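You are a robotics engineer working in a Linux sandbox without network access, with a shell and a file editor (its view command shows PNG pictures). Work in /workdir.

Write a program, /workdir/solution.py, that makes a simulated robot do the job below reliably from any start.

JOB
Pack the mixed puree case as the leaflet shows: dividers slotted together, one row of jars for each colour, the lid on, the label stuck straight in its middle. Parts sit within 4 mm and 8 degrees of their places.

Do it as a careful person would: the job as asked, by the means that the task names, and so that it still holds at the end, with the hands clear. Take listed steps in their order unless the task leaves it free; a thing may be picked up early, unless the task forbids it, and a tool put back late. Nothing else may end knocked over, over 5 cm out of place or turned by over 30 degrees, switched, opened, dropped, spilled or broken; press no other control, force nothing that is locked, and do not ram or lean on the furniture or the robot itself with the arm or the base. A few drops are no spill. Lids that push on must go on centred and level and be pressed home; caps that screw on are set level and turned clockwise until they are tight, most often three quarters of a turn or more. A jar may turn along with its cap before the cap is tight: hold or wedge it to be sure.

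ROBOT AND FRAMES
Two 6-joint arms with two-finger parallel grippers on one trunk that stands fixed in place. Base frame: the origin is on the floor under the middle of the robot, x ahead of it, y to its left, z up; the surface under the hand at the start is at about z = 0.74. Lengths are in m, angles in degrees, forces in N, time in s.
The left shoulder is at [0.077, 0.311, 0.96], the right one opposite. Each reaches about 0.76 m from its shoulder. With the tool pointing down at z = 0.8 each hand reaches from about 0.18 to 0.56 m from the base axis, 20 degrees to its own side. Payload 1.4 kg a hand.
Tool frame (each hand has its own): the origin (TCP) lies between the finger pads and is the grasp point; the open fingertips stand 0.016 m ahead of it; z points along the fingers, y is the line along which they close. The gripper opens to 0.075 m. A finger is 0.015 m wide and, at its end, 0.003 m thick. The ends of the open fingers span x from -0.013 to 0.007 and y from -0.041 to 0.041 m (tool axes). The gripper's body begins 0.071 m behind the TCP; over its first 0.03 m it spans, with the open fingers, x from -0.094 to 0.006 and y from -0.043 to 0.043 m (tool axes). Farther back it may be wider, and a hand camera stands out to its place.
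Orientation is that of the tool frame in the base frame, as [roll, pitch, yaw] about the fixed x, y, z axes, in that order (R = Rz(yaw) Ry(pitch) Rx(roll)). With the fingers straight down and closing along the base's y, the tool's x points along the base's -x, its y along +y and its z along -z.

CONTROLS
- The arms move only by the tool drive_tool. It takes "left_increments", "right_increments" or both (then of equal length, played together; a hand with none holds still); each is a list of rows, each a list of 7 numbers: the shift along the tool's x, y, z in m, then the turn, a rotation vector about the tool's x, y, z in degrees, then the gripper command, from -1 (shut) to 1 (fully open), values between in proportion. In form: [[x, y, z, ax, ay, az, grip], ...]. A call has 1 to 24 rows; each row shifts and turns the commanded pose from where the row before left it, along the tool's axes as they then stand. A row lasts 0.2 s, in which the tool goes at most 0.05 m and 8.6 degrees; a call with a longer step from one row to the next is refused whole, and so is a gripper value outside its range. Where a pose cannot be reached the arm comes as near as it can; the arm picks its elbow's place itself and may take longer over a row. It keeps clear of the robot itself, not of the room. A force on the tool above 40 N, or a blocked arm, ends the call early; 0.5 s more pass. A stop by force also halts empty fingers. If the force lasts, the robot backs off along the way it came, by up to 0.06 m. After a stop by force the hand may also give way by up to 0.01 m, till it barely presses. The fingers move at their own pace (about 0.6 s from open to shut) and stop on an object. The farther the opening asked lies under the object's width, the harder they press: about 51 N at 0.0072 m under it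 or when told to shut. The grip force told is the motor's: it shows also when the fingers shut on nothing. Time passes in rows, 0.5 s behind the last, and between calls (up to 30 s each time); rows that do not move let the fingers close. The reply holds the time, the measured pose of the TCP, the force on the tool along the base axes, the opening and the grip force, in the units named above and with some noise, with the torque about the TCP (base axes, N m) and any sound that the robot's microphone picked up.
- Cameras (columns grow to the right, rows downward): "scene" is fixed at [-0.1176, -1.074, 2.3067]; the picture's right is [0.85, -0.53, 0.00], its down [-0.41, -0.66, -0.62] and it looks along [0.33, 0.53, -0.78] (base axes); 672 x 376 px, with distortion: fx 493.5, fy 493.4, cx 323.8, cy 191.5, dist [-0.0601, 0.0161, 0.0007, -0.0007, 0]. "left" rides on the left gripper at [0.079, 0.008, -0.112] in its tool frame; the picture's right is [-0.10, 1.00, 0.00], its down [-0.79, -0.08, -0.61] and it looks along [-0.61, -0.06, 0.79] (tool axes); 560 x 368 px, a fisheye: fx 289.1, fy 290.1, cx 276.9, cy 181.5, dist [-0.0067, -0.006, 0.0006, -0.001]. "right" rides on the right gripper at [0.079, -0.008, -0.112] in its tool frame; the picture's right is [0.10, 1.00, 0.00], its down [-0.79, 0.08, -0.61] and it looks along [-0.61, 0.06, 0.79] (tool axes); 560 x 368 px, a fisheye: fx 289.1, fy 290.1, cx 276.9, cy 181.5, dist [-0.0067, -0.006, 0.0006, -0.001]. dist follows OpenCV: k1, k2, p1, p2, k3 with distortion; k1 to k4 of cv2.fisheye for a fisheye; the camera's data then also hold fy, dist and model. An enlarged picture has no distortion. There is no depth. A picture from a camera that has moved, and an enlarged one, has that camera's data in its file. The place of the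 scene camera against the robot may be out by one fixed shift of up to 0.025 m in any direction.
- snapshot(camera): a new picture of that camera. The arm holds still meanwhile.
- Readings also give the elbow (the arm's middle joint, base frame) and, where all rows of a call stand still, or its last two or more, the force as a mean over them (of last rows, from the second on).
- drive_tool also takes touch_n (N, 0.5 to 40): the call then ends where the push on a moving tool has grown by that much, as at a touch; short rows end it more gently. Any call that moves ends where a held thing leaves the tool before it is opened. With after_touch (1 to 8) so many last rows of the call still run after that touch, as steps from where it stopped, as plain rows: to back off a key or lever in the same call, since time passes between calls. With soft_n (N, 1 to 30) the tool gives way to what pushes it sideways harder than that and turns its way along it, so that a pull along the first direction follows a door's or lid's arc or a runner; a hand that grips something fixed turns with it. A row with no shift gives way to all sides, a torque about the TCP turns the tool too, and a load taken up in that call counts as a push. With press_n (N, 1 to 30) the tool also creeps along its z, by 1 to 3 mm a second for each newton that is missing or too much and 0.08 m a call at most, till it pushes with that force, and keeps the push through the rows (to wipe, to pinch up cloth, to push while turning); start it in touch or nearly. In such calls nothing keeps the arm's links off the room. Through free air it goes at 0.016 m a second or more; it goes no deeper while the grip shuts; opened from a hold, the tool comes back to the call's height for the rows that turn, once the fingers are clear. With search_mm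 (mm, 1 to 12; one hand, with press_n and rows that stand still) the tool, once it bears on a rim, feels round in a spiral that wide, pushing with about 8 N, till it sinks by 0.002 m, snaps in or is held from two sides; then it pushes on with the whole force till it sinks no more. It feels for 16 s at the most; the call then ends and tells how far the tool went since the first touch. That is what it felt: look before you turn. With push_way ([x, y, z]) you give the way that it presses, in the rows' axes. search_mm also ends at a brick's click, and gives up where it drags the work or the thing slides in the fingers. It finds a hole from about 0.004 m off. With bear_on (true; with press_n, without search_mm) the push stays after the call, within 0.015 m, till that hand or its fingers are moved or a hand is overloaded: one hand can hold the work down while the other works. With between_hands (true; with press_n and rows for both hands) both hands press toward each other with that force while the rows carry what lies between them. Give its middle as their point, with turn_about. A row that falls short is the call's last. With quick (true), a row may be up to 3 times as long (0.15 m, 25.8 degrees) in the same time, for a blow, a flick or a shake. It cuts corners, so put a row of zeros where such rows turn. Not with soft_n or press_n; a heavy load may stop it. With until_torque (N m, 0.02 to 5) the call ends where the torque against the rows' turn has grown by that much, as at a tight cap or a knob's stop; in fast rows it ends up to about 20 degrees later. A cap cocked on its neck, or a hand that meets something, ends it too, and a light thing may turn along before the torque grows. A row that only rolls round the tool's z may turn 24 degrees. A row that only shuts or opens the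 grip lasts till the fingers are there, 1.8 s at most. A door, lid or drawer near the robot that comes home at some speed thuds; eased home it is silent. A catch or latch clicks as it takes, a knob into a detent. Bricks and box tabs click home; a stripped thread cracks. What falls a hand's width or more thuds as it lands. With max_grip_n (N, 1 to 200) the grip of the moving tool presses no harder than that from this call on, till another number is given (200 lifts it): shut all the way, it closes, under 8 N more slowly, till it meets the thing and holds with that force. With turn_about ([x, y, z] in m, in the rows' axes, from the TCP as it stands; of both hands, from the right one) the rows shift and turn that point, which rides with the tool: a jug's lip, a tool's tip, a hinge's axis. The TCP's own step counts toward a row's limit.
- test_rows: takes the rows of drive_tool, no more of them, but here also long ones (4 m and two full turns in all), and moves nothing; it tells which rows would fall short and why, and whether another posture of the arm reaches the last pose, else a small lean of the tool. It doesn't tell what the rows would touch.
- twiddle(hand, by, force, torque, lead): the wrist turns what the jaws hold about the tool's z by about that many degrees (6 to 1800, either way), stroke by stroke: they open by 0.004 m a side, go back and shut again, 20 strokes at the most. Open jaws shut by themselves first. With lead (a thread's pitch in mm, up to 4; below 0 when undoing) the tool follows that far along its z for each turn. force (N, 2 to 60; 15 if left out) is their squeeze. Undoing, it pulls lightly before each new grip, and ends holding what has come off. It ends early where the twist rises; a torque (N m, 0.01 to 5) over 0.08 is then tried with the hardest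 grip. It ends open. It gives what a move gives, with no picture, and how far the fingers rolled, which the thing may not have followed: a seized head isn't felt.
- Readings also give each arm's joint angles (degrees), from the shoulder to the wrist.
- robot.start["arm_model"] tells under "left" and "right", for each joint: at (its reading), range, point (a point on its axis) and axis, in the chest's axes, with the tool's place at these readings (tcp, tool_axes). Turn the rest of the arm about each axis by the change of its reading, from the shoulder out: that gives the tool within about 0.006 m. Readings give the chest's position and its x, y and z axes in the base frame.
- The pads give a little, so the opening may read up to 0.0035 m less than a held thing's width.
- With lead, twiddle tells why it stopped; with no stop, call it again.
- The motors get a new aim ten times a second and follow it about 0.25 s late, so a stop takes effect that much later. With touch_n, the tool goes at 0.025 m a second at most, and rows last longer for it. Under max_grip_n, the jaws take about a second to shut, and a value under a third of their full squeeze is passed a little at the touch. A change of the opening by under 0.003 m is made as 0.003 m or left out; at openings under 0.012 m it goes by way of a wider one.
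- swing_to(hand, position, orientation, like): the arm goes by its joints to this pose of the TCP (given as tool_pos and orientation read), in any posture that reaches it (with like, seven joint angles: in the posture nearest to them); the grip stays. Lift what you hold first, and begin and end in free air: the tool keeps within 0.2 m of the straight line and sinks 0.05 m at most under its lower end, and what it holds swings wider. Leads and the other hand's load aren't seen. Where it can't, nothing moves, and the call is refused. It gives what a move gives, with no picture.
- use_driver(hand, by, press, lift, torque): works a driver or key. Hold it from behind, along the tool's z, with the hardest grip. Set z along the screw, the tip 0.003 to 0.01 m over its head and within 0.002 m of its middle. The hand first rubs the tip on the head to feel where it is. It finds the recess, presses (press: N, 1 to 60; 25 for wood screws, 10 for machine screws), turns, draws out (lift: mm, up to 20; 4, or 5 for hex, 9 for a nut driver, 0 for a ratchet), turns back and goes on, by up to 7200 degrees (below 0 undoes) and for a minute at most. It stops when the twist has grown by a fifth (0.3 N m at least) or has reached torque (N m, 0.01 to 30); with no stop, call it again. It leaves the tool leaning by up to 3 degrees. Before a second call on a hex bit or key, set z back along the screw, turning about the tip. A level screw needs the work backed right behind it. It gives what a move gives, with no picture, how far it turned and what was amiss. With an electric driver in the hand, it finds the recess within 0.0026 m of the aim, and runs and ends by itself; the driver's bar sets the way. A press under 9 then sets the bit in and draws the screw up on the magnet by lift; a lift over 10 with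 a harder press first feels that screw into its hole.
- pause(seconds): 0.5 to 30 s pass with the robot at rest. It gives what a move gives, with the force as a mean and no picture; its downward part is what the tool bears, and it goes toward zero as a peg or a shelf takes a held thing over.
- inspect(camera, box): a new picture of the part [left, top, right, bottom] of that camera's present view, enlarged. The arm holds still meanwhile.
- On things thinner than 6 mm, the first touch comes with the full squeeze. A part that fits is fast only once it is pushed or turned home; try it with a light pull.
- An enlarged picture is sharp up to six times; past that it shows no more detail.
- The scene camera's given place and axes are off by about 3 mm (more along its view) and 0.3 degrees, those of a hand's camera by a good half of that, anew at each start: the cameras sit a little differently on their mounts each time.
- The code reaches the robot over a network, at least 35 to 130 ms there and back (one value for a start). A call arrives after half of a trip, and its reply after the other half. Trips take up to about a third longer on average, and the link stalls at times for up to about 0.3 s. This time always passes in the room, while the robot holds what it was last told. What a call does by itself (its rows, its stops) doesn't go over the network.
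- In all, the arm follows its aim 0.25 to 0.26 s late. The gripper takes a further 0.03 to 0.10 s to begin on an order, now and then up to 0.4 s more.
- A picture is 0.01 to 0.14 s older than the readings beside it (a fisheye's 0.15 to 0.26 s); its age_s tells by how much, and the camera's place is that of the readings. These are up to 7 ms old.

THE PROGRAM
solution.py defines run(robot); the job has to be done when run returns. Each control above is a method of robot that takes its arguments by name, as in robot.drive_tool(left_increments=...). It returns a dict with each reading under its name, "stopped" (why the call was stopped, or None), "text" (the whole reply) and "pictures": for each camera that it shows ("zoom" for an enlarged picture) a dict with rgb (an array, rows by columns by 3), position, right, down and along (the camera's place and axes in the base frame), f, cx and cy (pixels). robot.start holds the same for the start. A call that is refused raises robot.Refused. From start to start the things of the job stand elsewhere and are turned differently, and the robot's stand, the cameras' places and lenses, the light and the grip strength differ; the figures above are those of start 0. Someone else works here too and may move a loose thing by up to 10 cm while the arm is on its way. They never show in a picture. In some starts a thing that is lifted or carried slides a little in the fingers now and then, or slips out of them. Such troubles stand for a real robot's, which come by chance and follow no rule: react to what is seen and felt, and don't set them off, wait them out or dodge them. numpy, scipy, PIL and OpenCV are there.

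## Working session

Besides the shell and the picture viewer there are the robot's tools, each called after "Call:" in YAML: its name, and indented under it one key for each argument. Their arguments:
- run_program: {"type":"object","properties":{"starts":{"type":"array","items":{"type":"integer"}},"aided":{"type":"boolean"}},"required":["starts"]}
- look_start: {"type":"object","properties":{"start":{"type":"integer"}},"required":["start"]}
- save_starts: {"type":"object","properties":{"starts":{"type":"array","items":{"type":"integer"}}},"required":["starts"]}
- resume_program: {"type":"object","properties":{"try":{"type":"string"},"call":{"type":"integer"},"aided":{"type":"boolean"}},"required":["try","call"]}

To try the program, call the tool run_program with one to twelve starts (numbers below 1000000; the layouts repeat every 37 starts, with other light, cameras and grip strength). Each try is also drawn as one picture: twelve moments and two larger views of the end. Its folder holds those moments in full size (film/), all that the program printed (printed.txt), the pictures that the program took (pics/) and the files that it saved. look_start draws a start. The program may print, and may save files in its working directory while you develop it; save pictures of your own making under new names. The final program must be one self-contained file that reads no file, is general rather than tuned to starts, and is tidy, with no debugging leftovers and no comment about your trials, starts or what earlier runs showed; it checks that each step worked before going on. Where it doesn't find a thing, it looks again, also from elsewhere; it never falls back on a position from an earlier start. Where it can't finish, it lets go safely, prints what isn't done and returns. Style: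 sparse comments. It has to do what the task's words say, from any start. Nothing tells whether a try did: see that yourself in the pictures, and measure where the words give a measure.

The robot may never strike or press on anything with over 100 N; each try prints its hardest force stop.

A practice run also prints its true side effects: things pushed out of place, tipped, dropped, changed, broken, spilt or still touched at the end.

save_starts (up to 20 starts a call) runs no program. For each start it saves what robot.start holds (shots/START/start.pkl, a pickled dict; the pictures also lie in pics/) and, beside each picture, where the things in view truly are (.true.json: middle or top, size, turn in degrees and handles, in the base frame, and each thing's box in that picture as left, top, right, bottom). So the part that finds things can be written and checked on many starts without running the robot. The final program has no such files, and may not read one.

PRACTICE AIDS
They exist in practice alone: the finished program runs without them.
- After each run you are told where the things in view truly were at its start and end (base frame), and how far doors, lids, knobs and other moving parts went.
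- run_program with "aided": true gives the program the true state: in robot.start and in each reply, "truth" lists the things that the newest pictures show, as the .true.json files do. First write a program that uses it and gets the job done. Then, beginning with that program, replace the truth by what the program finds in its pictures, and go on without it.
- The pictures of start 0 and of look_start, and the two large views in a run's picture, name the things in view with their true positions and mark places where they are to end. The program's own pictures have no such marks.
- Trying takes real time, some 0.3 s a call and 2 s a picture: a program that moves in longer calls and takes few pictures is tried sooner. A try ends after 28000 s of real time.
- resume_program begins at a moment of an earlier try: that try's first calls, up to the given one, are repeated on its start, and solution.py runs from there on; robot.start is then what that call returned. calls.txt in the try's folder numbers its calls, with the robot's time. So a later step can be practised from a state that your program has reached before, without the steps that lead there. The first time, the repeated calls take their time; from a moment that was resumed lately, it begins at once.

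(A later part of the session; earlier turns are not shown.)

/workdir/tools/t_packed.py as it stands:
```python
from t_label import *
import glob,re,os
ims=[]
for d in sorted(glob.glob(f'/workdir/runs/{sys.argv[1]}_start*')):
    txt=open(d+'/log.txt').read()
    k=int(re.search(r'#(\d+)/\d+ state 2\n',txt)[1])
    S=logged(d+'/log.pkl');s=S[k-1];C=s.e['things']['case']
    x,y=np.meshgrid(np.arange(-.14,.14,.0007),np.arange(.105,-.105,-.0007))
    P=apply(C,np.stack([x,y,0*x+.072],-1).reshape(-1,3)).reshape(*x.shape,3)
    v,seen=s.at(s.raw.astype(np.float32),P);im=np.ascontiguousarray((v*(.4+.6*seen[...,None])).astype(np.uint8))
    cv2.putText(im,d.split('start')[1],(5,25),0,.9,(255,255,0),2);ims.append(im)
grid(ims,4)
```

```bash
cd /workdir; grep -h " force " runs/090*/log.txt | awk '{print $(NF-1), $NF}' | sort | uniq -c | sort -rn | head; grep " force " runs/090*/log.txt | cut -c6-140 | head -30; grep -h " pinned " runs/090*/log.txt | cut -c1-80;  grep " note trouble\|note slide\|pin failed" runs/090_start{205,178,188}/log.txt | cut -c10-190; grep -h " note trouble" runs/090*/log.txt | cut -d' ' -f4- | sed 's/\(purple\|green\|orange\) jar [0-9]/jar/' | sort | uniq -c | sort -rn
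```

```text
#150/964 pinned [-0.5 -0.5  1. ] [ -2.   -1.  -15.6]
#169/1050 pinned [-0.3 -0.3  0.3] [  0.    0.2 -15.7]
#167/1027 pinned [-0.   1.  -0.2] [  0.6   0.1 -15.9]
#150/993 pinned [0.  0.1 0. ] [  1.1   1.1 -16.5]
#250/1252 pinned [-0.4 -0.9  0.2] [ -3.   -2.4 -15.9]
#143/958 pinned [-0.6  0.7 -1.1] [  2.    0.6 -14.9]
#167/1007 pinned [-0.2  0.2 -1.3] [ -1.6  -0.6 -16.4]
#153/943 pinned [ 0.2 -0.2  1.4] [ -0.   -0.3 -14.6]
#186/1142 pinned [-0.2 -0.2 -0. ] [ -0.6   0.5 -15.5]
#192/1208 pinned [-0.4 -0.4 -1.4] [  0.3  -0.  -14.5]
#185/1030 pinned [0.1 0.4 0.1] [  0.6  -0.2 -14.9]
#153/1004 pinned [-0.2 -0.3  0.6] [ -0.2  -0.6 -15.2]
start205/log.txt:#23/53 note slide right (0.4746 -0.0450 0.7400|[ 0.   0.  78.8]) (0.4449 -0.0139 0.7400|[ 0.   0.  78.9]) (0.0459 0.0860 0.0736|[180.  40. 180.])
start205/log.txt:#24/56 note trouble the case is not where it was
start205/log.txt:#39/94 note slide right (0.5639 -0.0625 0.7400|[ 0.   0.  79.3]) (0.5352 -0.0612 0.7400|[ 0.   0.  79.2]) (-0.0111 0.0860 0.0736|[180.  40. 180.])
start205/log.txt:#147/975 note trouble there is no way to bring the orange jar 1 to its cell
start205/log.txt:#162/1012 note slide right (0.5338 -0.0617 0.7400|[ 0.   0.  79.5]) (0.4536 -0.0307 0.7400|[ 0.   0.  79.6]) (-0.0054 0.0860 0.0771|[180.  16. 180.])
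start178/log.txt:#31/79 note slide left (0.3734 -0.0275 0.7400|[ 0.   0.  90.9]) (0.4736 -0.0270 0.7400|[ 0.   0.  90.9]) (0.0084 0.0860 0.0757|[180.  28.  -0.])
start178/log.txt:#93/427 note trouble the purple jar 3 slipped out
start178/log.txt:#124/570 note trouble the purple jar 4 slipped out
start178/log.txt:#149/670 note trouble the green jar 1 slipped out
start178/log.txt:#197/946 note trouble the orange jar 1 slipped out
start188/log.txt:#31/79 note slide right (0.5573 -0.0706 0.7400|[ 0.   0.  -2.5]) (0.5137 -0.0709 0.7400|[  0.    0.  -18.5]) (-0.1165 -0.0111 0.0736|[180.  40. -90.])
start188/log.txt:#50/274 note trouble the long strip 2 is caught on its way
start188/log.txt:#53/286 note slide left (0.5125 -0.0665 0.7400|[  0.    0.  -19.1]) (0.5129 -0.0674 0.7400|[  0.   0. -11.]) (-0.1011 0.0860 0.0736|[180.  40. 180.])
start188/log.txt:#60/312 note trouble a pose is out of reach
start188/log.txt:#63/321 note slide left (0.5140 -0.0677 0.7400|[  0.    0.  -11.2]) (0.4703 -0.0680 0.7400|[  0.    0.  -35.2]) (-0.1165 -0.0489 0.0736|[180.  40.  90.])
      4 the jar slipped out
      4 the jar is not where it was
      4 the case is not seen under the lid
      1 there is no way to bring the jar to its cell
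      1 the long strip 2 is caught on its way
      1 the case is not where it was
      1 a pose is out of reach
```

```bash
cd /workdir/tools; python t_packed.py 090 | tail -3; cd ..; python tools/final.py; grep -n "LOG\|pickle\|open(\|traceback" solution.py; grep -n "def release_label" -A20 solution.py; cp solution.py final_091.py
```

```text
unused local edges eye 786
unused local edges eye 983
key once purple puree 339
key once green puree 340
key once orange puree 341
key once max_grip_n 610
2902 lines; longest 127 over 125: 9 over 130: 0
2379:    def release_label(self, P, laid, flat):
2380-        """The other hand pins the label at P once the arm is back from creeping; then the fingers draw from under it."""
2381-        arm, pin = self.left, self.right
2382-        arm.held = None
2383-        try:
2384-            down = self.poise(pin, [P], .016, self.room(pin, [self.lid, self.case, *self.packed], coming=[flat]))
2385-            arm.settle(laid, .0007, TIP[:3, 3], 8)
2386-            pin.line(down, .003, 3)
2387-        except Trouble:
2388-            arm.settle(laid, .0007, TIP[:3, 3], 8)
2389-        arm.line(flat, .002)
2390-        self.let_go(arm, .012)
2391-        arm.line(backed(arm.tool(), .03, .008), .003)
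2392-        pin.line(raised(pin.tool(), .03), .004)
2393-        self.park(pin)
2394-        self.withdraw(arm)
2395-
2396-    def inspect_label(self):
2397-        """The label's pose from its place; None if it isn't seen there."""
2398-        eye = self.right
2399-        eye.fingers(.075)
```

View /tmp/m.png

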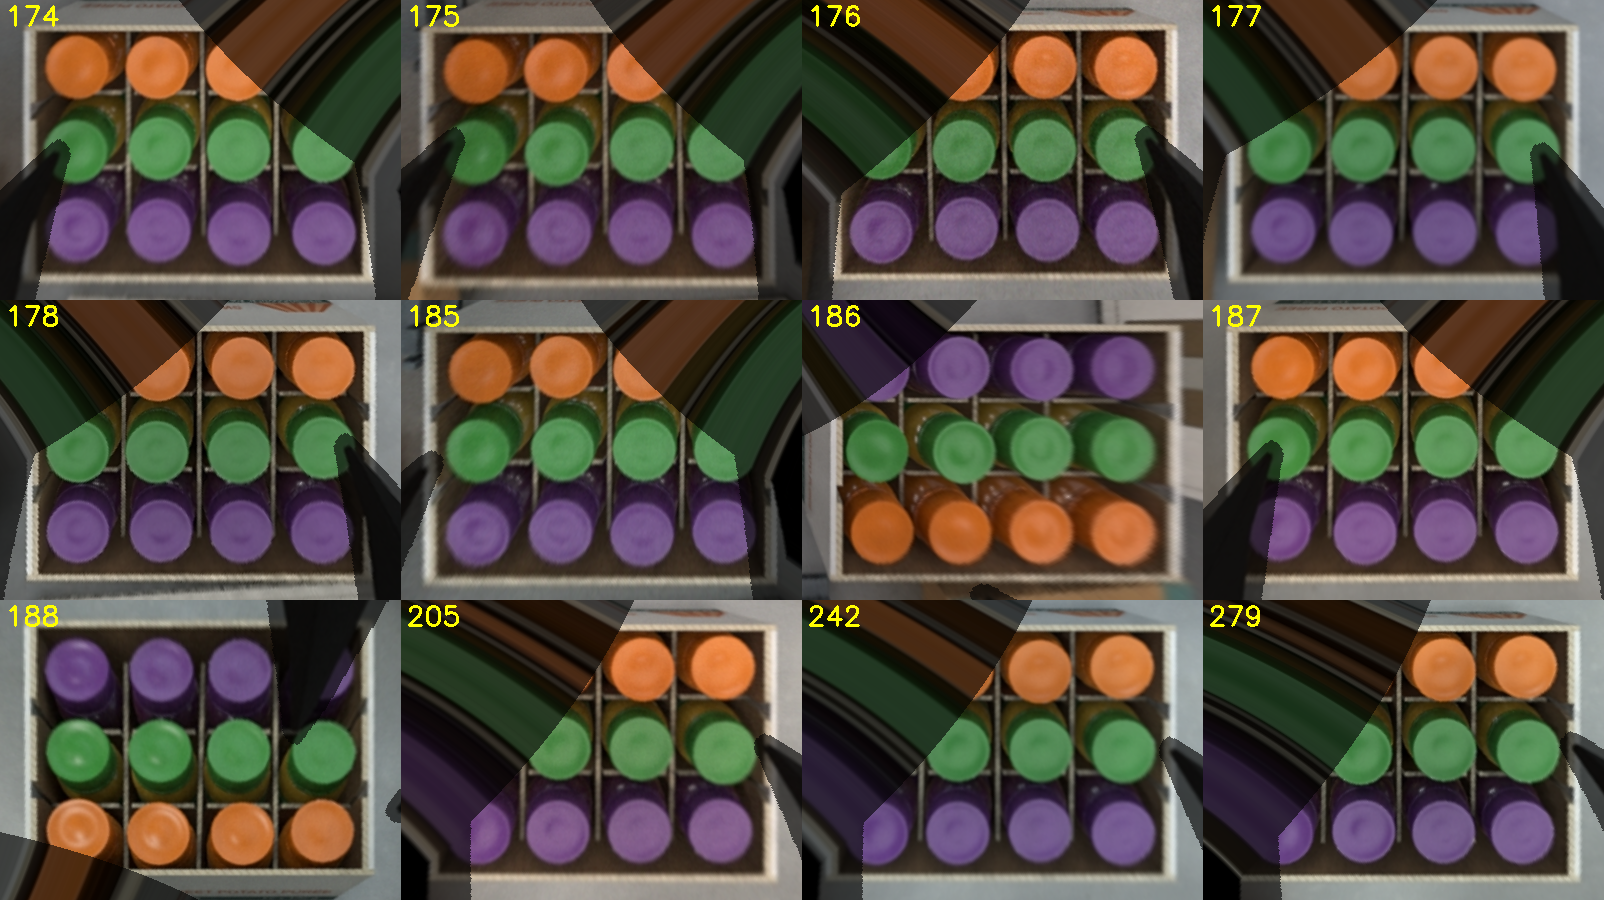

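Call:
run_program:
  starts: [189,190,191,193,194,195,196,197,198,199,200,202]

```text
start 189: the program ran to its end; ended at 2063 s after 1316 calls; force stops 0; side effects: none; picture: runs/091_start189/film.png
truly, at the start (base frame, m): puree case middle [0.414, -0.052, 0.777], turned 97.0 degrees; long divider strip middle [0.349, -0.312, 0.772], turned -97.0 degrees; long divider strip middle [0.379, -0.316, 0.772], turned -97.0 degrees; short divider strip middle [0.408, -0.32, 0.773], turned -97.0 degrees; short divider strip middle [0.438, -0.324, 0.773], turned -97.0 degrees; short divider strip middle [0.468, -0.328, 0.773], turned -97.0 degrees; puree jar middle [0.407, 0.459, 0.774], turned -136.0 degrees; puree jar middle [0.506, 0.344, 0.774], turned 2.0 degrees; puree jar middle [0.667, 0.194, 0.774], turned 2.0 degrees; puree jar middle [0.578, 0.119, 0.774], turned -80.0 degrees; puree jar middle [0.66, 0.471, 0.774], turned 156.0 degrees; puree jar middle [0.566, 0.223, 0.774], turned 99.0 degrees; puree jar middle [0.462, 0.249, 0.774], turned 79.0 degrees; puree jar middle [0.434, 0.14, 0.774], turned -21.0 degrees; puree jar middle [0.524, 0.423, 0.774], turned -138.0 degrees; puree jar middle [0.34, 0.23, 0.774], turned 123.0 degrees
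truly, at the end (base frame, m): puree case middle [0.419, -0.054, 0.777], turned 96.0 degrees; case lid middle [0.42, -0.053, 0.804], turned -84.0 degrees; case label middle [0.42, -0.053, 0.818], turned -84.0 degrees; strip holder middle [0.411, -0.32, 0.752], turned -98.0 degrees; lid rest middle [0.644, -0.351, 0.767], turned -76.0 degrees

start 190: the program ran to its end; ended at 1753 s after 1171 calls; force stops 0; side effects: none; picture: runs/091_start190/film.png
truly, at the start (base frame, m): puree case middle [0.499, -0.073, 0.777], turned -89.0 degrees; long divider strip middle [0.346, -0.315, 0.772], turned -89.0 degrees; long divider strip middle [0.376, -0.315, 0.772], turned -89.0 degrees; short divider strip middle [0.406, -0.314, 0.773], turned -89.0 degrees; short divider strip middle [0.436, -0.314, 0.773], turned -89.0 degrees; short divider strip middle [0.466, -0.313, 0.773], turned -89.0 degrees; puree jar middle [0.65, 0.142, 0.774], turned -42.0 degrees; puree jar middle [0.368, 0.246, 0.774], turned -92.0 degrees; puree jar middle [0.354, -0.093, 0.774], turned 27.0 degrees; puree jar middle [0.359, 0.156, 0.774], turned -15.0 degrees; puree jar middle [0.466, 0.499, 0.774], turned 74.0 degrees; puree jar middle [0.449, 0.117, 0.774], turned 19.0 degrees; puree jar middle [0.678, -0.013, 0.774], turned -152.0 degrees; puree jar middle [0.378, 0.346, 0.774], turned 104.0 degrees; puree jar middle [0.481, 0.389, 0.774], turned -68.0 degrees; puree jar middle [0.559, 0.339, 0.774], turned -90.0 degrees
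truly, at the end (base frame, m): puree case middle [0.514, -0.047, 0.777], turned -99.0 degrees; case lid middle [0.514, -0.048, 0.804], turned -99.0 degrees; case label middle [0.515, -0.048, 0.818], turned -98.0 degrees; strip holder middle [0.407, -0.314, 0.752], turned -89.0 degrees; nozzle cap middle [0.452, 0.625, 0.749], turned -55.0 degrees; lid rest middle [0.59, -0.411, 0.767], turned -91.0 degrees; nozzle cap middle [0.452, 0.71, 0.749], turned -75.0 degrees

start 191: the program ran to its end; ended at 1565 s after 1051 calls; force stops 0; side effects: none; picture: runs/091_start191/film.png
truly, at the start (base frame, m): puree case middle [0.447, -0.078, 0.777], turned -84.0 degrees; long divider strip middle [0.324, -0.343, 0.772], turned -88.0 degrees; long divider strip middle [0.354, -0.342, 0.772], turned -88.0 degrees; short divider strip middle [0.384, -0.341, 0.773], turned -88.0 degrees; short divider strip middle [0.414, -0.34, 0.773], turned -88.0 degrees; short divider strip middle [0.444, -0.338, 0.773], turned -88.0 degrees; puree jar middle [0.414, 0.485, 0.774], turned -48.0 degrees; puree jar middle [0.506, 0.186, 0.774], turned -1.0 degrees; puree jar middle [0.374, 0.313, 0.774], turned 0.0 degrees; puree jar middle [0.61, -0.022, 0.774], turned 65.0 degrees; puree jar middle [0.294, 0.239, 0.774], turned -90.0 degrees; puree jar middle [0.415, 0.206, 0.774], turned 94.0 degrees; puree jar middle [0.625, 0.44, 0.774], turned -172.0 degrees; puree jar middle [0.292, -0.103, 0.774], turned -48.0 degrees; puree jar middle [0.549, 0.388, 0.774], turned -100.0 degrees; puree jar middle [0.312, 0.502, 0.774], turned -26.0 degrees
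truly, at the end (base frame, m): puree case middle [0.435, -0.05, 0.777], turned -62.0 degrees; case lid middle [0.436, -0.049, 0.804], turned -62.0 degrees; case label middle [0.436, -0.048, 0.818], turned -61.0 degrees; strip holder middle [0.387, -0.341, 0.752], turned -88.0 degrees; nozzle cap middle [0.402, 0.625, 0.749], turned -55.0 degrees; nozzle cap middle [0.332, 0.665, 0.749], turned -95.0 degrees; nozzle cap middle [0.402, 0.71, 0.749], turned -75.0 degrees; lid rest middle [0.596, -0.39, 0.767], turned -85.0 degrees

start 193: the program ran to its end; ended at 1583 s after 1036 calls; force stops 0; side effects: none; picture: runs/091_start193/film.png
truly, at the start (base frame, m): puree case middle [0.393, -0.03, 0.777], turned 162.0 degrees; long divider strip middle [0.296, -0.292, 0.772], turned -97.0 degrees; long divider strip middle [0.325, -0.296, 0.772], turned -97.0 degrees; short divider strip middle [0.355, -0.3, 0.773], turned -97.0 degrees; short divider strip middle [0.385, -0.303, 0.773], turned -97.0 degrees; short divider strip middle [0.415, -0.307, 0.773], turned -97.0 degrees; puree jar middle [0.606, 0.069, 0.774], turned -175.0 degrees; puree jar middle [0.389, 0.416, 0.774], turned 36.0 degrees; puree jar middle [0.308, 0.316, 0.774], turned 92.0 degrees; puree jar middle [0.528, 0.213, 0.774], turned -130.0 degrees; puree jar middle [0.29, 0.406, 0.774], turned 36.0 degrees; puree jar middle [0.465, 0.543, 0.774], turned -11.0 degrees; puree jar middle [0.623, 0.21, 0.774], turned 10.0 degrees; puree jar middle [0.383, 0.152, 0.774], turned 33.0 degrees; puree jar middle [0.536, 0.441, 0.774], turned 39.0 degrees; puree jar middle [0.355, 0.507, 0.774], turned -159.0 degrees
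truly, at the end (base frame, m): puree case middle [0.443, -0.059, 0.777], turned 161.0 degrees; case lid middle [0.444, -0.058, 0.804], turned -19.0 degrees; case label middle [0.443, -0.058, 0.818], turned 161.0 degrees; strip holder middle [0.358, -0.3, 0.752], turned -97.0 degrees; nozzle cap middle [0.402, 0.675, 0.749], turned -55.0 degrees; nozzle cap middle [0.332, 0.715, 0.749], turned -95.0 degrees; lid rest middle [0.568, -0.342, 0.767], turned -97.0 degrees; nozzle cap middle [0.402, 0.76, 0.749], turned -75.0 degrees; nozzle cap middle [0.332, 0.8, 0.749], turned -115.0 degrees

start 194: the program ran to its end; ended at 1779 s after 1097 calls; force stops 1, the hardest at 40 N; side effects: none; picture: runs/091_start194/film.png
truly, at the start (base frame, m): puree case middle [0.45, -0.073, 0.777], turned 179.0 degrees; long divider strip middle [0.303, -0.356, 0.772], turned -80.0 degrees; long divider strip middle [0.332, -0.351, 0.772], turned -80.0 degrees; short divider strip middle [0.362, -0.346, 0.773], turned -80.0 degrees; short divider strip middle [0.392, -0.341, 0.773], turned -80.0 degrees; short divider strip middle [0.421, -0.336, 0.773], turned -80.0 degrees; puree jar middle [0.501, 0.505, 0.774], turned 138.0 degrees; puree jar middle [0.351, 0.226, 0.774], turned -131.0 degrees; puree jar middle [0.307, 0.425, 0.774], turned 132.0 degrees; puree jar middle [0.646, 0.151, 0.774], turned -72.0 degrees; puree jar middle [0.302, 0.337, 0.774], turned 170.0 degrees; puree jar middle [0.626, 0.039, 0.774], turned 112.0 degrees; puree jar middle [0.464, 0.162, 0.774], turned 114.0 degrees; puree jar middle [0.308, 0.096, 0.774], turned -180.0 degrees; puree jar middle [0.528, 0.415, 0.774], turned -174.0 degrees; puree jar middle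 [0.46, 0.078, 0.774], turned -76.0 degrees
truly, at the end (base frame, m): puree case middle [0.452, -0.073, 0.777], turned 179.0 degrees; case lid middle [0.453, -0.072, 0.804], turned -1.0 degrees; case label middle [0.486, 0.541, 0.74], turned 47.0 degrees; strip holder middle [0.364, -0.345, 0.752], turned -80.0 degrees; nozzle cap middle [0.402, 0.675, 0.749], turned -55.0 degrees; nozzle cap middle [0.332, 0.715, 0.749], turned -95.0 degrees; lid rest middle [0.557, -0.309, 0.767], turned -92.0 degrees; nozzle cap middle [0.402, 0.76, 0.749], turned -75.0 degrees; nozzle cap middle [0.332, 0.8, 0.749], turned -115.0 degrees
Not done: label. Gave up because the label is not to be seen.

start 195: the program ran to its end; ended at 1663 s after 1138 calls; force stops 0; side effects: none; picture: runs/091_start195/film.png
truly, at the start (base frame, m): puree case middle [0.467, -0.206, 0.777], turned -86.0 degrees; long divider strip middle [0.312, -0.507, 0.772], turned -88.0 degrees; long divider strip middle [0.342, -0.505, 0.772], turned -88.0 degrees; short divider strip middle [0.372, -0.504, 0.773], turned -88.0 degrees; short divider strip middle [0.402, -0.503, 0.773], turned -88.0 degrees; short divider strip middle [0.432, -0.502, 0.773], turned -88.0 degrees; puree jar middle [0.521, 0.223, 0.774], turned 87.0 degrees; puree jar middle [0.472, 0.025, 0.774], turned 53.0 degrees; puree jar middle [0.404, 0.147, 0.774], turned 16.0 degrees; puree jar middle [0.652, -0.031, 0.774], turned 97.0 degrees; puree jar middle [0.286, 0.358, 0.774], turned 160.0 degrees; puree jar middle [0.636, -0.178, 0.774], turned -7.0 degrees; puree jar middle [0.519, 0.304, 0.774], turned 12.0 degrees; puree jar middle [0.313, -0.216, 0.774], turned 9.0 degrees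; puree jar middle [0.437, 0.403, 0.774], turned -128.0 degrees; puree jar middle [0.354, 0.232, 0.774], turned -43.0 degrees
truly, at the end (base frame, m): puree case middle [0.499, -0.21, 0.777], turned -78.0 degrees; case lid middle [0.5, -0.211, 0.804], turned -78.0 degrees; case label middle [0.501, -0.21, 0.818], turned -78.0 degrees; strip holder middle [0.374, -0.504, 0.752], turned -88.0 degrees; nozzle cap middle [0.402, 0.61, 0.749], turned -75.0 degrees; lid rest middle [0.584, -0.491, 0.767], turned -94.0 degrees

start 196: the program ran to its end; ended at 1743 s after 1129 calls; force stops 0; side effects: none; picture: runs/091_start196/film.png
truly, at the start (base frame, m): puree case middle [0.537, -0.153, 0.777], turned -96.0 degrees; long divider strip middle [0.33, -0.409, 0.772], turned -94.0 degrees; long divider strip middle [0.36, -0.41, 0.772], turned -94.0 degrees; short divider strip middle [0.39, -0.412, 0.773], turned -94.0 degrees; short divider strip middle [0.42, -0.414, 0.773], turned -94.0 degrees; short divider strip middle [0.45, -0.416, 0.773], turned -94.0 degrees; puree jar middle [0.44, 0.421, 0.774], turned -98.0 degrees; puree jar middle [0.432, 0.172, 0.774], turned -35.0 degrees; puree jar middle [0.305, 0.1, 0.774], turned 175.0 degrees; puree jar middle [0.513, 0.069, 0.774], turned 133.0 degrees; puree jar middle [0.344, 0.349, 0.774], turned 124.0 degrees; puree jar middle [0.604, 0.104, 0.774], turned -146.0 degrees; puree jar middle [0.402, 0.043, 0.774], turned 29.0 degrees; puree jar middle [0.351, -0.109, 0.774], turned 8.0 degrees; puree jar middle [0.496, 0.284, 0.774], turned -45.0 degrees; puree jar middle [0.312, 0.186, 0.774], turned -96.0 degrees
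truly, at the end (base frame, m): puree case middle [0.509, -0.151, 0.777], turned -82.0 degrees; case lid middle [0.511, -0.152, 0.804], turned -82.0 degrees; case label middle [0.51, -0.152, 0.818], turned -82.0 degrees; strip holder middle [0.392, -0.413, 0.752], turned -93.0 degrees; lid rest middle [0.586, -0.446, 0.767], turned -84.0 degrees

start 197: the program ran to its end; ended at 1594 s after 1073 calls; force stops 0; side effects: none; picture: runs/091_start197/film.png
truly, at the start (base frame, m): puree case middle [0.456, -0.093, 0.777], turned -95.0 degrees; long divider strip middle [0.294, -0.389, 0.772], turned -91.0 degrees; long divider strip middle [0.324, -0.39, 0.772], turned -91.0 degrees; short divider strip middle [0.354, -0.39, 0.773], turned -91.0 degrees; short divider strip middle [0.384, -0.39, 0.773], turned -91.0 degrees; short divider strip middle [0.414, -0.391, 0.773], turned -91.0 degrees; puree jar middle [0.302, 0.212, 0.774], turned -59.0 degrees; puree jar middle [0.369, 0.111, 0.774], turned 0.0 degrees; puree jar middle [0.31, -0.202, 0.774], turned 112.0 degrees; puree jar middle [0.487, 0.088, 0.774], turned 74.0 degrees; puree jar middle [0.494, 0.27, 0.774], turned -101.0 degrees; puree jar middle [0.324, 0.303, 0.774], turned 178.0 degrees; puree jar middle [0.314, 0.402, 0.774], turned 62.0 degrees; puree jar middle [0.27, -0.057, 0.774], turned -152.0 degrees; puree jar middle [0.414, 0.441, 0.774], turned -102.0 degrees; puree jar middle [0.633, 0.065, 0.774], turned 88.0 degrees
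truly, at the end (base frame, m): puree case middle [0.54, -0.109, 0.777], turned -110.0 degrees; case lid middle [0.541, -0.11, 0.804], turned -110.0 degrees; case label middle [0.541, -0.11, 0.818], turned -109.0 degrees; strip holder middle [0.357, -0.387, 0.752], turned -90.0 degrees; nozzle cap middle [0.332, 0.615, 0.749], turned -95.0 degrees; nozzle cap middle [0.402, 0.575, 0.749], turned -55.0 degrees; nozzle cap middle [0.402, 0.66, 0.749], turned -75.0 degrees; lid rest middle [0.542, -0.472, 0.767], turned -89.0 degrees; nozzle cap middle [0.332, 0.7, 0.749], turned -115.0 degrees

start 198: the program ran to its end; ended at 1891 s after 1201 calls; force stops 0; side effects: none; picture: runs/091_start198/film.png
truly, at the start (base frame, m): puree case middle [0.584, -0.188, 0.777], turned -97.0 degrees; long divider strip middle [0.394, -0.468, 0.772], turned -86.0 degrees; long divider strip middle [0.424, -0.466, 0.772], turned -86.0 degrees; short divider strip middle [0.454, -0.464, 0.773], turned -86.0 degrees; short divider strip middle [0.484, -0.461, 0.773], turned -86.0 degrees; short divider strip middle [0.514, -0.459, 0.773], turned -86.0 degrees; puree jar middle [0.541, 0.273, 0.774], turned 27.0 degrees; puree jar middle [0.428, 0.363, 0.774], turned -132.0 degrees; puree jar middle [0.511, 0.099, 0.774], turned 173.0 degrees; puree jar middle [0.409, -0.258, 0.774], turned -125.0 degrees; puree jar middle [0.429, 0.235, 0.774], turned 24.0 degrees; puree jar middle [0.639, 0.189, 0.774], turned 114.0 degrees; puree jar middle [0.416, 0.15, 0.774], turned 80.0 degrees; puree jar middle [0.404, -0.03, 0.774], turned 144.0 degrees; puree jar middle [0.746, 0.341, 0.774], turned 53.0 degrees; puree jar middle [0.594, 0.075, 0.774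], turned -173.0 degrees
truly, at the end (base frame, m): puree case middle [0.464, -0.185, 0.777], turned -74.0 degrees; case lid middle [0.465, -0.185, 0.804], turned -74.0 degrees; case label middle [0.466, -0.186, 0.818], turned -72.0 degrees; strip holder middle [0.453, -0.464, 0.752], turned -86.0 degrees; nozzle cap middle [0.432, 0.565, 0.749], turned -95.0 degrees; nozzle cap middle [0.502, 0.525, 0.749], turned -55.0 degrees; nozzle cap middle [0.502, 0.61, 0.749], turned -75.0 degrees; lid rest middle [0.643, -0.475, 0.767], turned -90.0 degrees

start 199: the program ran to its end; ended at 1663 s after 1089 calls; force stops 0; side effects: none; picture: runs/091_start199/film.png
truly, at the start (base frame, m): puree case middle [0.401, -0.051, 0.777], turned -88.0 degrees; long divider strip middle [0.24, -0.299, 0.772], turned -100.0 degrees; long divider strip middle [0.269, -0.304, 0.772], turned -100.0 degrees; short divider strip middle [0.299, -0.309, 0.773], turned -100.0 degrees; short divider strip middle [0.328, -0.315, 0.773], turned -100.0 degrees; short divider strip middle [0.358, -0.32, 0.773], turned -100.0 degrees; puree jar middle [0.432, 0.235, 0.774], turned -135.0 degrees; puree jar middle [0.337, 0.394, 0.774], turned -156.0 degrees; puree jar middle [0.287, 0.53, 0.774], turned -69.0 degrees; puree jar middle [0.248, -0.021, 0.774], turned 36.0 degrees; puree jar middle [0.393, 0.506, 0.774], turned 81.0 degrees; puree jar middle [0.605, 0.104, 0.774], turned -173.0 degrees; puree jar middle [0.342, 0.314, 0.774], turned 10.0 degrees; puree jar middle [0.272, 0.166, 0.774], turned -146.0 degrees; puree jar middle [0.447, 0.347, 0.774], turned 121.0 degrees; puree jar middle [0.487, 0.491, 0.774], turned 0.0 degrees
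truly, at the end (base frame, m): puree case middle [0.43, -0.053, 0.777], turned -65.0 degrees; case lid middle [0.43, -0.052, 0.804], turned -65.0 degrees; case label middle [0.431, -0.049, 0.818], turned -65.0 degrees; strip holder middle [0.302, -0.31, 0.752], turned -100.0 degrees; lid rest middle [0.52, -0.357, 0.767], turned -79.0 degrees; nozzle cap middle [0.352, 0.675, 0.749], turned -55.0 degrees; label feeder middle [0.629, 0.354, 0.777], turned -98.0 degrees

start 200: the program ran to its end; ended at 1726 s after 1114 calls; force stops 0; side effects: none; picture: runs/091_start200/film.png
truly, at the start (base frame, m): puree case middle [0.547, -0.121, 0.777], turned -93.0 degrees; long divider strip middle [0.419, -0.418, 0.772], turned -99.0 degrees; long divider strip middle [0.449, -0.422, 0.772], turned -99.0 degrees; short divider strip middle [0.478, -0.427, 0.773], turned -99.0 degrees; short divider strip middle [0.508, -0.432, 0.773], turned -99.0 degrees; short divider strip middle [0.538, -0.436, 0.773], turned -99.0 degrees; puree jar middle [0.474, 0.239, 0.774], turned 95.0 degrees; puree jar middle [0.586, 0.118, 0.774], turned 11.0 degrees; puree jar middle [0.406, 0.394, 0.774], turned 118.0 degrees; puree jar middle [0.676, 0.085, 0.774], turned 173.0 degrees; puree jar middle [0.395, 0.269, 0.774], turned 90.0 degrees; puree jar middle [0.695, -0.021, 0.774], turned -105.0 degrees; puree jar middle [0.508, 0.42, 0.774], turned -14.0 degrees; puree jar middle [0.401, -0.197, 0.774], turned -155.0 degrees; puree jar middle [0.615, 0.29, 0.774], turned 53.0 degrees; puree jar middle [0.399, 0.116, 0.774], turned -54.0 degrees
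truly, at the end (base frame, m): puree case middle [0.533, -0.097, 0.777], turned -92.0 degrees; case lid middle [0.534, -0.096, 0.804], turned -92.0 degrees; case label middle [0.535, -0.095, 0.818], turned -93.0 degrees; strip holder middle [0.479, -0.427, 0.752], turned -99.0 degrees; nozzle cap middle [0.432, 0.615, 0.749], turned -95.0 degrees; nozzle cap middle [0.502, 0.575, 0.749], turned -55.0 degrees; nozzle cap middle [0.502, 0.66, 0.749], turned -75.0 degrees

start 202: the program ran to its end; ended at 1628 s after 1086 calls; force stops 0; side effects: none; picture: runs/091_start202/film.png
truly, at the start (base frame, m): puree case middle [0.452, -0.128, 0.777], turned -92.0 degrees; long divider strip middle [0.349, -0.405, 0.772], turned -90.0 degrees; long divider strip middle [0.379, -0.405, 0.772], turned -90.0 degrees; short divider strip middle [0.409, -0.405, 0.773], turned -90.0 degrees; short divider strip middle [0.439, -0.405, 0.773], turned -90.0 degrees; short divider strip middle [0.469, -0.405, 0.773], turned -90.0 degrees; puree jar middle [0.373, 0.402, 0.774], turned -24.0 degrees; puree jar middle [0.593, 0.196, 0.774], turned 162.0 degrees; puree jar middle [0.493, 0.168, 0.774], turned 66.0 degrees; puree jar middle [0.655, -0.227, 0.774], turned 132.0 degrees; puree jar middle [0.454, 0.425, 0.774], turned -77.0 degrees; puree jar middle [0.66, -0.008, 0.774], turned 6.0 degrees; puree jar middle [0.65, 0.111, 0.774], turned -72.0 degrees; puree jar middle [0.338, 0.047, 0.774], turned 143.0 degrees; puree jar middle [0.495, 0.282, 0.774], turned 68.0 degrees; puree jar middle [0.362, 0.171, 0.774], turned -59.0 degrees
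truly, at the end (base frame, m): puree case middle [0.46, -0.13, 0.777], turned -84.0 degrees; case lid middle [0.459, -0.13, 0.804], turned -84.0 degrees; case label middle [0.462, -0.128, 0.818], turned -84.0 degrees; strip holder middle [0.41, -0.405, 0.752], turned -90.0 degrees; nozzle cap middle [0.382, 0.615, 0.749], turned -95.0 degrees; nozzle cap middle [0.452, 0.575, 0.749], turned -55.0 degrees; nozzle cap middle [0.382, 0.7, 0.749], turned -115.0 degrees; nozzle cap middle [0.452, 0.66, 0.749], turned -75.0 degrees; lid rest middle [0.597, -0.457, 0.767], turned -93.0 degrees
```

```bash
cd /workdir; cmp solution.py final_091.py && echo same; ls runs/091_start194; cat runs/091_start194/printed.txt; wc -l runs/091_start194/calls.txt; tail -70 runs/091_start194/calls.txt | cut -c1-220; ls runs/091_start194/pics | tail -40
```

```text
same
calls.txt
film
film.png
pics
printed.txt
solution.py
Not done: label. Gave up because the label is not to be seen.
1097 runs/091_start194/calls.txt
1028 1623.0 s drive_tool
1029 1623.1 s snapshot
1030 1627.3 s drive_tool
1031 1627.5 s snapshot
1032 1632.9 s drive_tool
1033 1633.1 s snapshot
1034 1636.5 s drive_tool
1035 1637.6 s drive_tool
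1036 1641.6 s drive_tool
1037 1641.8 s snapshot
1038 1646.0 s drive_tool
1039 1646.2 s snapshot
1040 1649.2 s drive_tool
1041 1649.3 s snapshot
1042 1652.8 s drive_tool
1043 1652.9 s snapshot
1044 1658.1 s drive_tool
1045 1658.3 s snapshot
1046 1663.9 s drive_tool
1047 1665.8 s drive_tool
1048 1665.9 s snapshot
1049 1670.5 s drive_tool
1050 1670.7 s snapshot
1051 1674.9 s drive_tool
1052 1675.0 s snapshot
1053 1680.5 s drive_tool
1054 1680.6 s snapshot
1055 1684.0 s drive_tool
1056 1685.1 s drive_tool
1057 1689.2 s drive_tool
1058 1689.3 s snapshot
1059 1693.6 s drive_tool
1060 1693.7 s snapshot
1061 1696.7 s drive_tool
1062 1696.9 s snapshot
1063 1700.3 s drive_tool
1064 1700.4 s snapshot
1065 1705.7 s drive_tool
1066 1705.8 s snapshot
1067 1711.4 s drive_tool
1068 1713.3 s drive_tool
1069 1713.4 s snapshot
1070 1718.1 s drive_tool
1071 1718.2 s snapshot
1072 1722.4 s drive_tool
1073 1722.6 s snapshot
1074 1728.0 s drive_tool
1075 1728.1 s snapshot
1076 1731.5 s drive_tool
1077 1732.6 s drive_tool
1078 1736.7 s drive_tool
1079 1736.8 s snapshot
1080 1741.1 s drive_tool
1081 1741.2 s snapshot
1082 1744.2 s drive_tool
1083 1744.4 s snapshot
1084 1747.8 s drive_tool
1085 1747.9 s snapshot
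1086 1753.2 s drive_tool
1087 1753.3 s snapshot
1088 1758.9 s drive_tool
1089 1760.8 s drive_tool
1090 1760.9 s snapshot
1091 1765.5 s drive_tool
1092 1765.7 s snapshot
1093 1770.0 s drive_tool
1094 1770.1 s snapshot
1095 1775.5 s drive_tool
1096 1775.7 s snapshot
1097 1779.1 s drive_tool
867_left.json
867_left.png
872_right.json
872_right.png
874_right.json
874_right.png
876_right.json
876_right.png
879_right.json
879_right.png
883_right.json
883_right.png
911_right.json
911_right.png
915_left.json
915_left.png
917_left.json
917_left.png
919_left.json
919_left.png
924_left.json
924_left.png
927_left.json
927_left.png
952_left.json
952_left.png
956_right.json
956_right.png
958_right.json
958_right.png
962_right.json
962_right.png
977_left.json
977_left.png
982_left.json
982_left.png
984_left.json
984_left.png
994_right.json
994_right.png
```

```bash
cd /workdir; cat src/label.py
```

```text
LABEL_JAWS, FLAP, OVER_LABEL = .024, -.0127, (.24, 0, 12)
PINNED, DRAWN_BACK = D(11), np.array([0, .0025, 0])
ON_FINGER = np.diag([.003, .003, .002, .1, .1, .1]) ** 2
ON_LID = np.diag([.005, .004, .0003, .15, .01, .04]) ** 2
LAID = np.diag([.005, .005, .001, .03, .03, .08]) ** 2


def on_label(side, turn, roll, dip=0., twist=0.):
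    """The hand's pose on a near corner of the label; the twist starts the peel."""
    return pose([side * .028, -.025, 0], ry(-side * twist) @ rx(-dip) @ pinch(np.pi / 2 + turn, 0, roll)) @ inv(TIP)


def laying(grip, dip, slope, height=0.):
    """The hand's pose over the label's place, with the flap at a dip and the rest sloping down to the far edge."""
    run = Label.B - FLAP
    return pose([0, Label.B - run * np.cos(slope), height + run * np.sin(slope)], rx(-dip)) @ pose([0, -FLAP, 0]) @ grip


def undrooped(in_hand):
    """The hand's pose on the held label's flap, and the angle by which the rest droops."""
    up = np.array([0, np.sign(in_hand[1, 2]), 0])
    along = in_hand[:3, 0] * [1, 0, 1] / np.hypot(in_hand[0, 0], in_hand[2, 0])
    grip = pose([0, FLAP, 0]) @ inv(pose(apply(in_hand, [0, FLAP, 0]), np.c_[along, np.cross(up, along), up]))
    return grip, -np.arcsin((grip @ in_hand)[2, 1])


class Labelling(Closing):
    """Peels the label off by a corner and rolls it onto the lid."""

    def label_path(self, place, grip, dip):
        """The hand's poses: high over the lid, far edge down, laid up to the flap, drawn away."""
        poses = [place @ laying(grip, dip, slope, height) for slope, height in ((dip, .022), (dip, 0), (0, .001))]
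        return poses + [backed(poses[-1], .03, .008)]

    def label_plans(self, top):
        """The ways to bring the label to a lid that lies at top: cost, pinch, turn on the lid and dip there."""
        arm, W = self.left, self.where(self.label)
        room, lid = self.room(arm, [self.label], True), Room([(top, Lid.solids[0])], [], [])
        for side, turn, roll in product((-1, 1), D(range(-8, 41, 8)), D([90, -90])):
            grip = side, side * turn, roll
            T = W @ on_label(*grip, D(25), D(9))
            poses = [backed(T, .035), T, raised(T, .05), W @ on_label(*grip, D(25), D(18))]
            if not (self.reaches(arm, poses[3]) and all(self.allows(arm, room, P, LABEL_JAWS, .002) for P in poses[:3])):
                continue
            for F, dip in product((pose(), HALF_TURN), D([29, 36, 43])):
                path = self.label_path(top @ F, on_label(*grip), dip)
                space = min(arm.solve(P)[1] for P in poses + path)
                if (space > self.margin and self.fits(arm, lid, raised(path[2], .004), .008, .002)
                        and all(self.allows(arm, BODY, P, .012, self.margin / 12) for P in path[2:])):
                    for cost, _ in self.viewpoints(self.right, top[:3, 3], *OVER_LABEL, path[::2]):
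                        yield .1 / space + abs(turn - D(8)) + 3 * dip + cost / 5, grip, F, dip
                        break

    def peel(self, W, grip):
        """Lift the pinched corner in small steps; whether the label came along."""
        arm = self.left
        for twist in D([9, 18]):
            for height in (.006, .012, .018, .025, .032, .04):
                T = raised(W @ on_label(*grip, D(25), twist), height)
                arm.line(T, .003)
                LOG('peel', height, arm.miss(T, TIP[:3, 3])[0] * 1e3)
                if arm.miss(T, TIP[:3, 3])[0][2] > .017:
                    break
            else:
                return True
        return False

    def fetch_label(self):
        arm = self.left
        self.park(self.right)
        arm.fingers(.075)
        self.cal.loosen('label', .004, .03)
        self.circle(arm, self.label, [(-25, 35, .18), (20, 42, .18)])
        plans = list(self.label_plans(self.where(self.lid))) or list(self.tight().label_plans(self.where(self.lid)))
        if not plans:
            raise Trouble('there is no way to take the label to the lid')
        grip, self.label_turn, self.label_dip = self.choose(plans)
        LOG('note', 'label plan', self.where(self.label), grip[0], np.degrees([*grip[1:], self.label_dip]))
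        G = raised(on_label(*grip, D(25), D(9)), -.002)
        arm.fingers(LABEL_JAWS)
        self.travel(arm, backed(self.where(self.label) @ G, .045, .03))
        self.cal.loosen('label', .001, .005, .001)
        W = self.last_look(arm, self.label, .62)
        arm.line(backed(W @ G, .03), .008)
        arm.settle(backed(W @ G, .03), .002)
        arm.line(W @ G, .004)
        arm.settle(W @ G, .0015, TIP[:3, 3])
        arm.fingers(0, 50, 4)
        if not self.peel(W, grip):
            arm.line(W @ G, .004)
            arm.fingers(LABEL_JAWS, rows=3)
            arm.line(backed(W @ G, .035), .006)
            raise Trouble('the label does not come off its feeder')
        arm.held, arm.in_hand = self.label, inv(on_label(*grip))
        self.standing.remove(self.label)
        arm.came = [backed(W @ G, .035), W @ G, raised(W @ G, .06)]
        arm.line(arm.came[-1], .006)

    def sight_label(self, shot, M, spreads, pivot, part):
        """Fit the label beyond y = part, likely at M from its place, by some spreads about a pivot; None if it isn't seen."""
        T, cov = self.cal.expect(shot, 'lid')
        lid = fit_thing(shot, self.lid, T, 4 * cov)
        if not lid or lid['share'] < .5:
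            raise Trouble('the lid is not where it was')
        place = lid['T'] @ self.label_turn
        fits = [fit_thing(shot, Label(part), place @ M, seen_from(pose(-pivot), spread)) for spread in spreads]
        fit = max(filter(None, fits), key=lambda fit: fit['count'], default=None)
        LOG('sight', lid, fit, *([inv(place) @ fit['T'] @ pose([0, Label.B, 0])] if fit else []))
        return inv(place) @ fit['T'] if fit and fit['share'] > (.72 if part > 0 else .6) else None

    def lay_label(self):
        """Set the far edge down and lower the rest nearly onto the lid, until the label is seen in its place."""
        arm, eye, dip = self.left, self.right, self.label_dip

        def ahead():
            return self.label_path(self.where(self.lid) @ self.label_turn, inv(arm.in_hand), dip)
        LOG('state', self)
        self.travel(arm, ahead()[0])
        if not self.stand_by(eye, self.lid, (0, 0, 0), OVER_LABEL, lambda: ahead()[::2]):
            raise Trouble('there is nowhere to watch the label from')
        arm.line(ahead()[0], .008)
        place, far = self.where(self.lid) @ self.label_turn, np.array([0, Label.B, 0])
        for height, part, scales in ((.009, -Label.B, (1, 2, 4)), (.004, FLAP, [.09]), (0, FLAP, [.09])):
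            M = self.sight_label(self.picture(eye), inv(place) @ arm.tool() @ arm.in_hand,
                                 [scale * ON_FINGER for scale in scales], inv(arm.in_hand)[:3, 3], part)
            if M is not None:
                arm.in_hand = inv(arm.tool()) @ place @ M
            elif part != FLAP:
                arm.held = None
                raise Trouble('the label is not seen in the hand')
            grip, droop = undrooped(arm.in_hand)
            T = place @ laying(grip, dip, dip + droop, height)
            arm.line(T, .003)
            arm.settle(T, .0007, apply(arm.in_hand, far))
            LOG('hover', np.degrees(droop), arm.miss(T, apply(arm.in_hand, far))[0] @ place[:3, :3] * 1e3)
        fix = off = np.zeros(3)
        for k, slope in enumerate([.8 * (dip + droop), .55 * (dip + droop)] + [PINNED] * 10):
            T = place @ pose(fix) @ laying(grip, dip, slope, .001)
            arm.line(T, .002)
            arm.settle(T, .0007, TIP[:3, 3], 4)
            M = self.sight_label(self.picture(eye), pose(far, rx(-slope / 2)) @ pose(-far), [ON_LID], far, -FLAP)
            miss = arm.miss(T, TIP[:3, 3])[0] @ place[:3, :3]
            LOG('lay', np.degrees(slope), fix * 1e3, miss * 1e3)
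            if M is not None:
                off = (apply(M, far) - rz(yaw_of(M)) @ (far + DRAWN_BACK)) * [1, 1, 0]
                if slope == PINNED and np.linalg.norm(off) < .0004 + .00015 * k and abs(miss[2]) < .0005 * k:
                    break
                fix = np.clip(fix - .8 * (off + miss) * [1, 1, 0], -.007, .007)
        else:
            if self.troubles < 3:
                raise Trouble('the label does not come to its place')
        if miss[2] < -.005:
            raise Trouble('the label does not get down to the lid')
        flat = place @ pose(fix - miss * [1, 1, 0]) @ laying(grip, dip, 0, .001)
        self.release_label(apply(place, [0, .026, 0]), shifted(arm.tool(), place[:3, :3] @ -off), flat)

    def release_label(self, P, laid, flat):
        """The other hand pins the label at P once the arm is back from creeping; then the fingers draw from under it."""
        arm, pin = self.left, self.right
        arm.held = None
        try:
            down = self.poise(pin, [P], .016, self.room(pin, [self.lid, self.case, *self.packed], coming=[flat]))
            LOG('crept', arm.miss(laid, TIP[:3, 3])[0] * 1e3)
            arm.settle(laid, .0007, TIP[:3, 3], 8)
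            LOG('settled', arm.miss(laid, TIP[:3, 3])[0] * 1e3)
            pin.line(down, .003, 3)
            LOG('pinned', arm.miss(laid, TIP[:3, 3])[0] * 1e3, pin.miss(down, TOE[:3, 3])[0] * 1e3)
        except Trouble:
            LOG('note', 'pin failed', traceback.format_exc())
            arm.settle(laid, .0007, TIP[:3, 3], 8)
        arm.line(flat, .002)
        self.let_go(arm, .012)
        arm.line(backed(arm.tool(), .03, .008), .003)
        pin.line(raised(pin.tool(), .03), .004)
        self.park(pin)
        self.withdraw(arm)

    def inspect_label(self):
        """The label's pose from its place; None if it isn't seen there."""
        eye = self.right
        eye.fingers(.075)
        self.park(self.left)
        for turn in (0, 35, -35):
            shot, = self.circle(eye, self.lid, [(turn, 15, .24)])
            M = self.sight_label(shot, pose(), [LAID, 4 * LAID], np.zeros(3), -Label.B)
            if M is not None:
                LOG('laid', M)
                return M
        return None

    def find_label(self):
        """A label that isn't on the lid is still on its feeder, or clings to the fingers."""
        arm = self.left
        self.park(self.right)
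        if not self.spot(self.label, [self.look(arm, self.where(self.label)[:3, 3], .28, 0, 30)]):
            arm.fingers(0, 50, 4)
            arm.held = self.label

    def stick_label(self):
        if self.label in self.standing:
            self.fetch_label()
        if self.left.held:
            self.lay_label()
        if self.inspect_label() is None:
            self.find_label()
            raise Trouble('the label is not seen on the lid')
        L = self.where(self.lid)
        spots = sorted(product(np.linspace(-.03, .03, 4), repeat=2), key=lambda p: np.hypot(*p))
        self.press(apply(L, [[x, y, 0] for x, y in spots]), .008)
        M = self.inspect_label()
        if M is None or np.linalg.norm((self.where(self.lid) - L)[:3, 3]) > .008:
            raise Trouble('the label has moved under the pressing')
        self.stuck = True
        shift, turn = np.hypot(*M[:2, 3]), abs(np.degrees(yaw_of(M)))
        if shift > .004 or turn > 8:
            print(f'Not done: the label is stuck {shift * 1000:.0f} mm and {turn:.0f} degrees from its place.')
```

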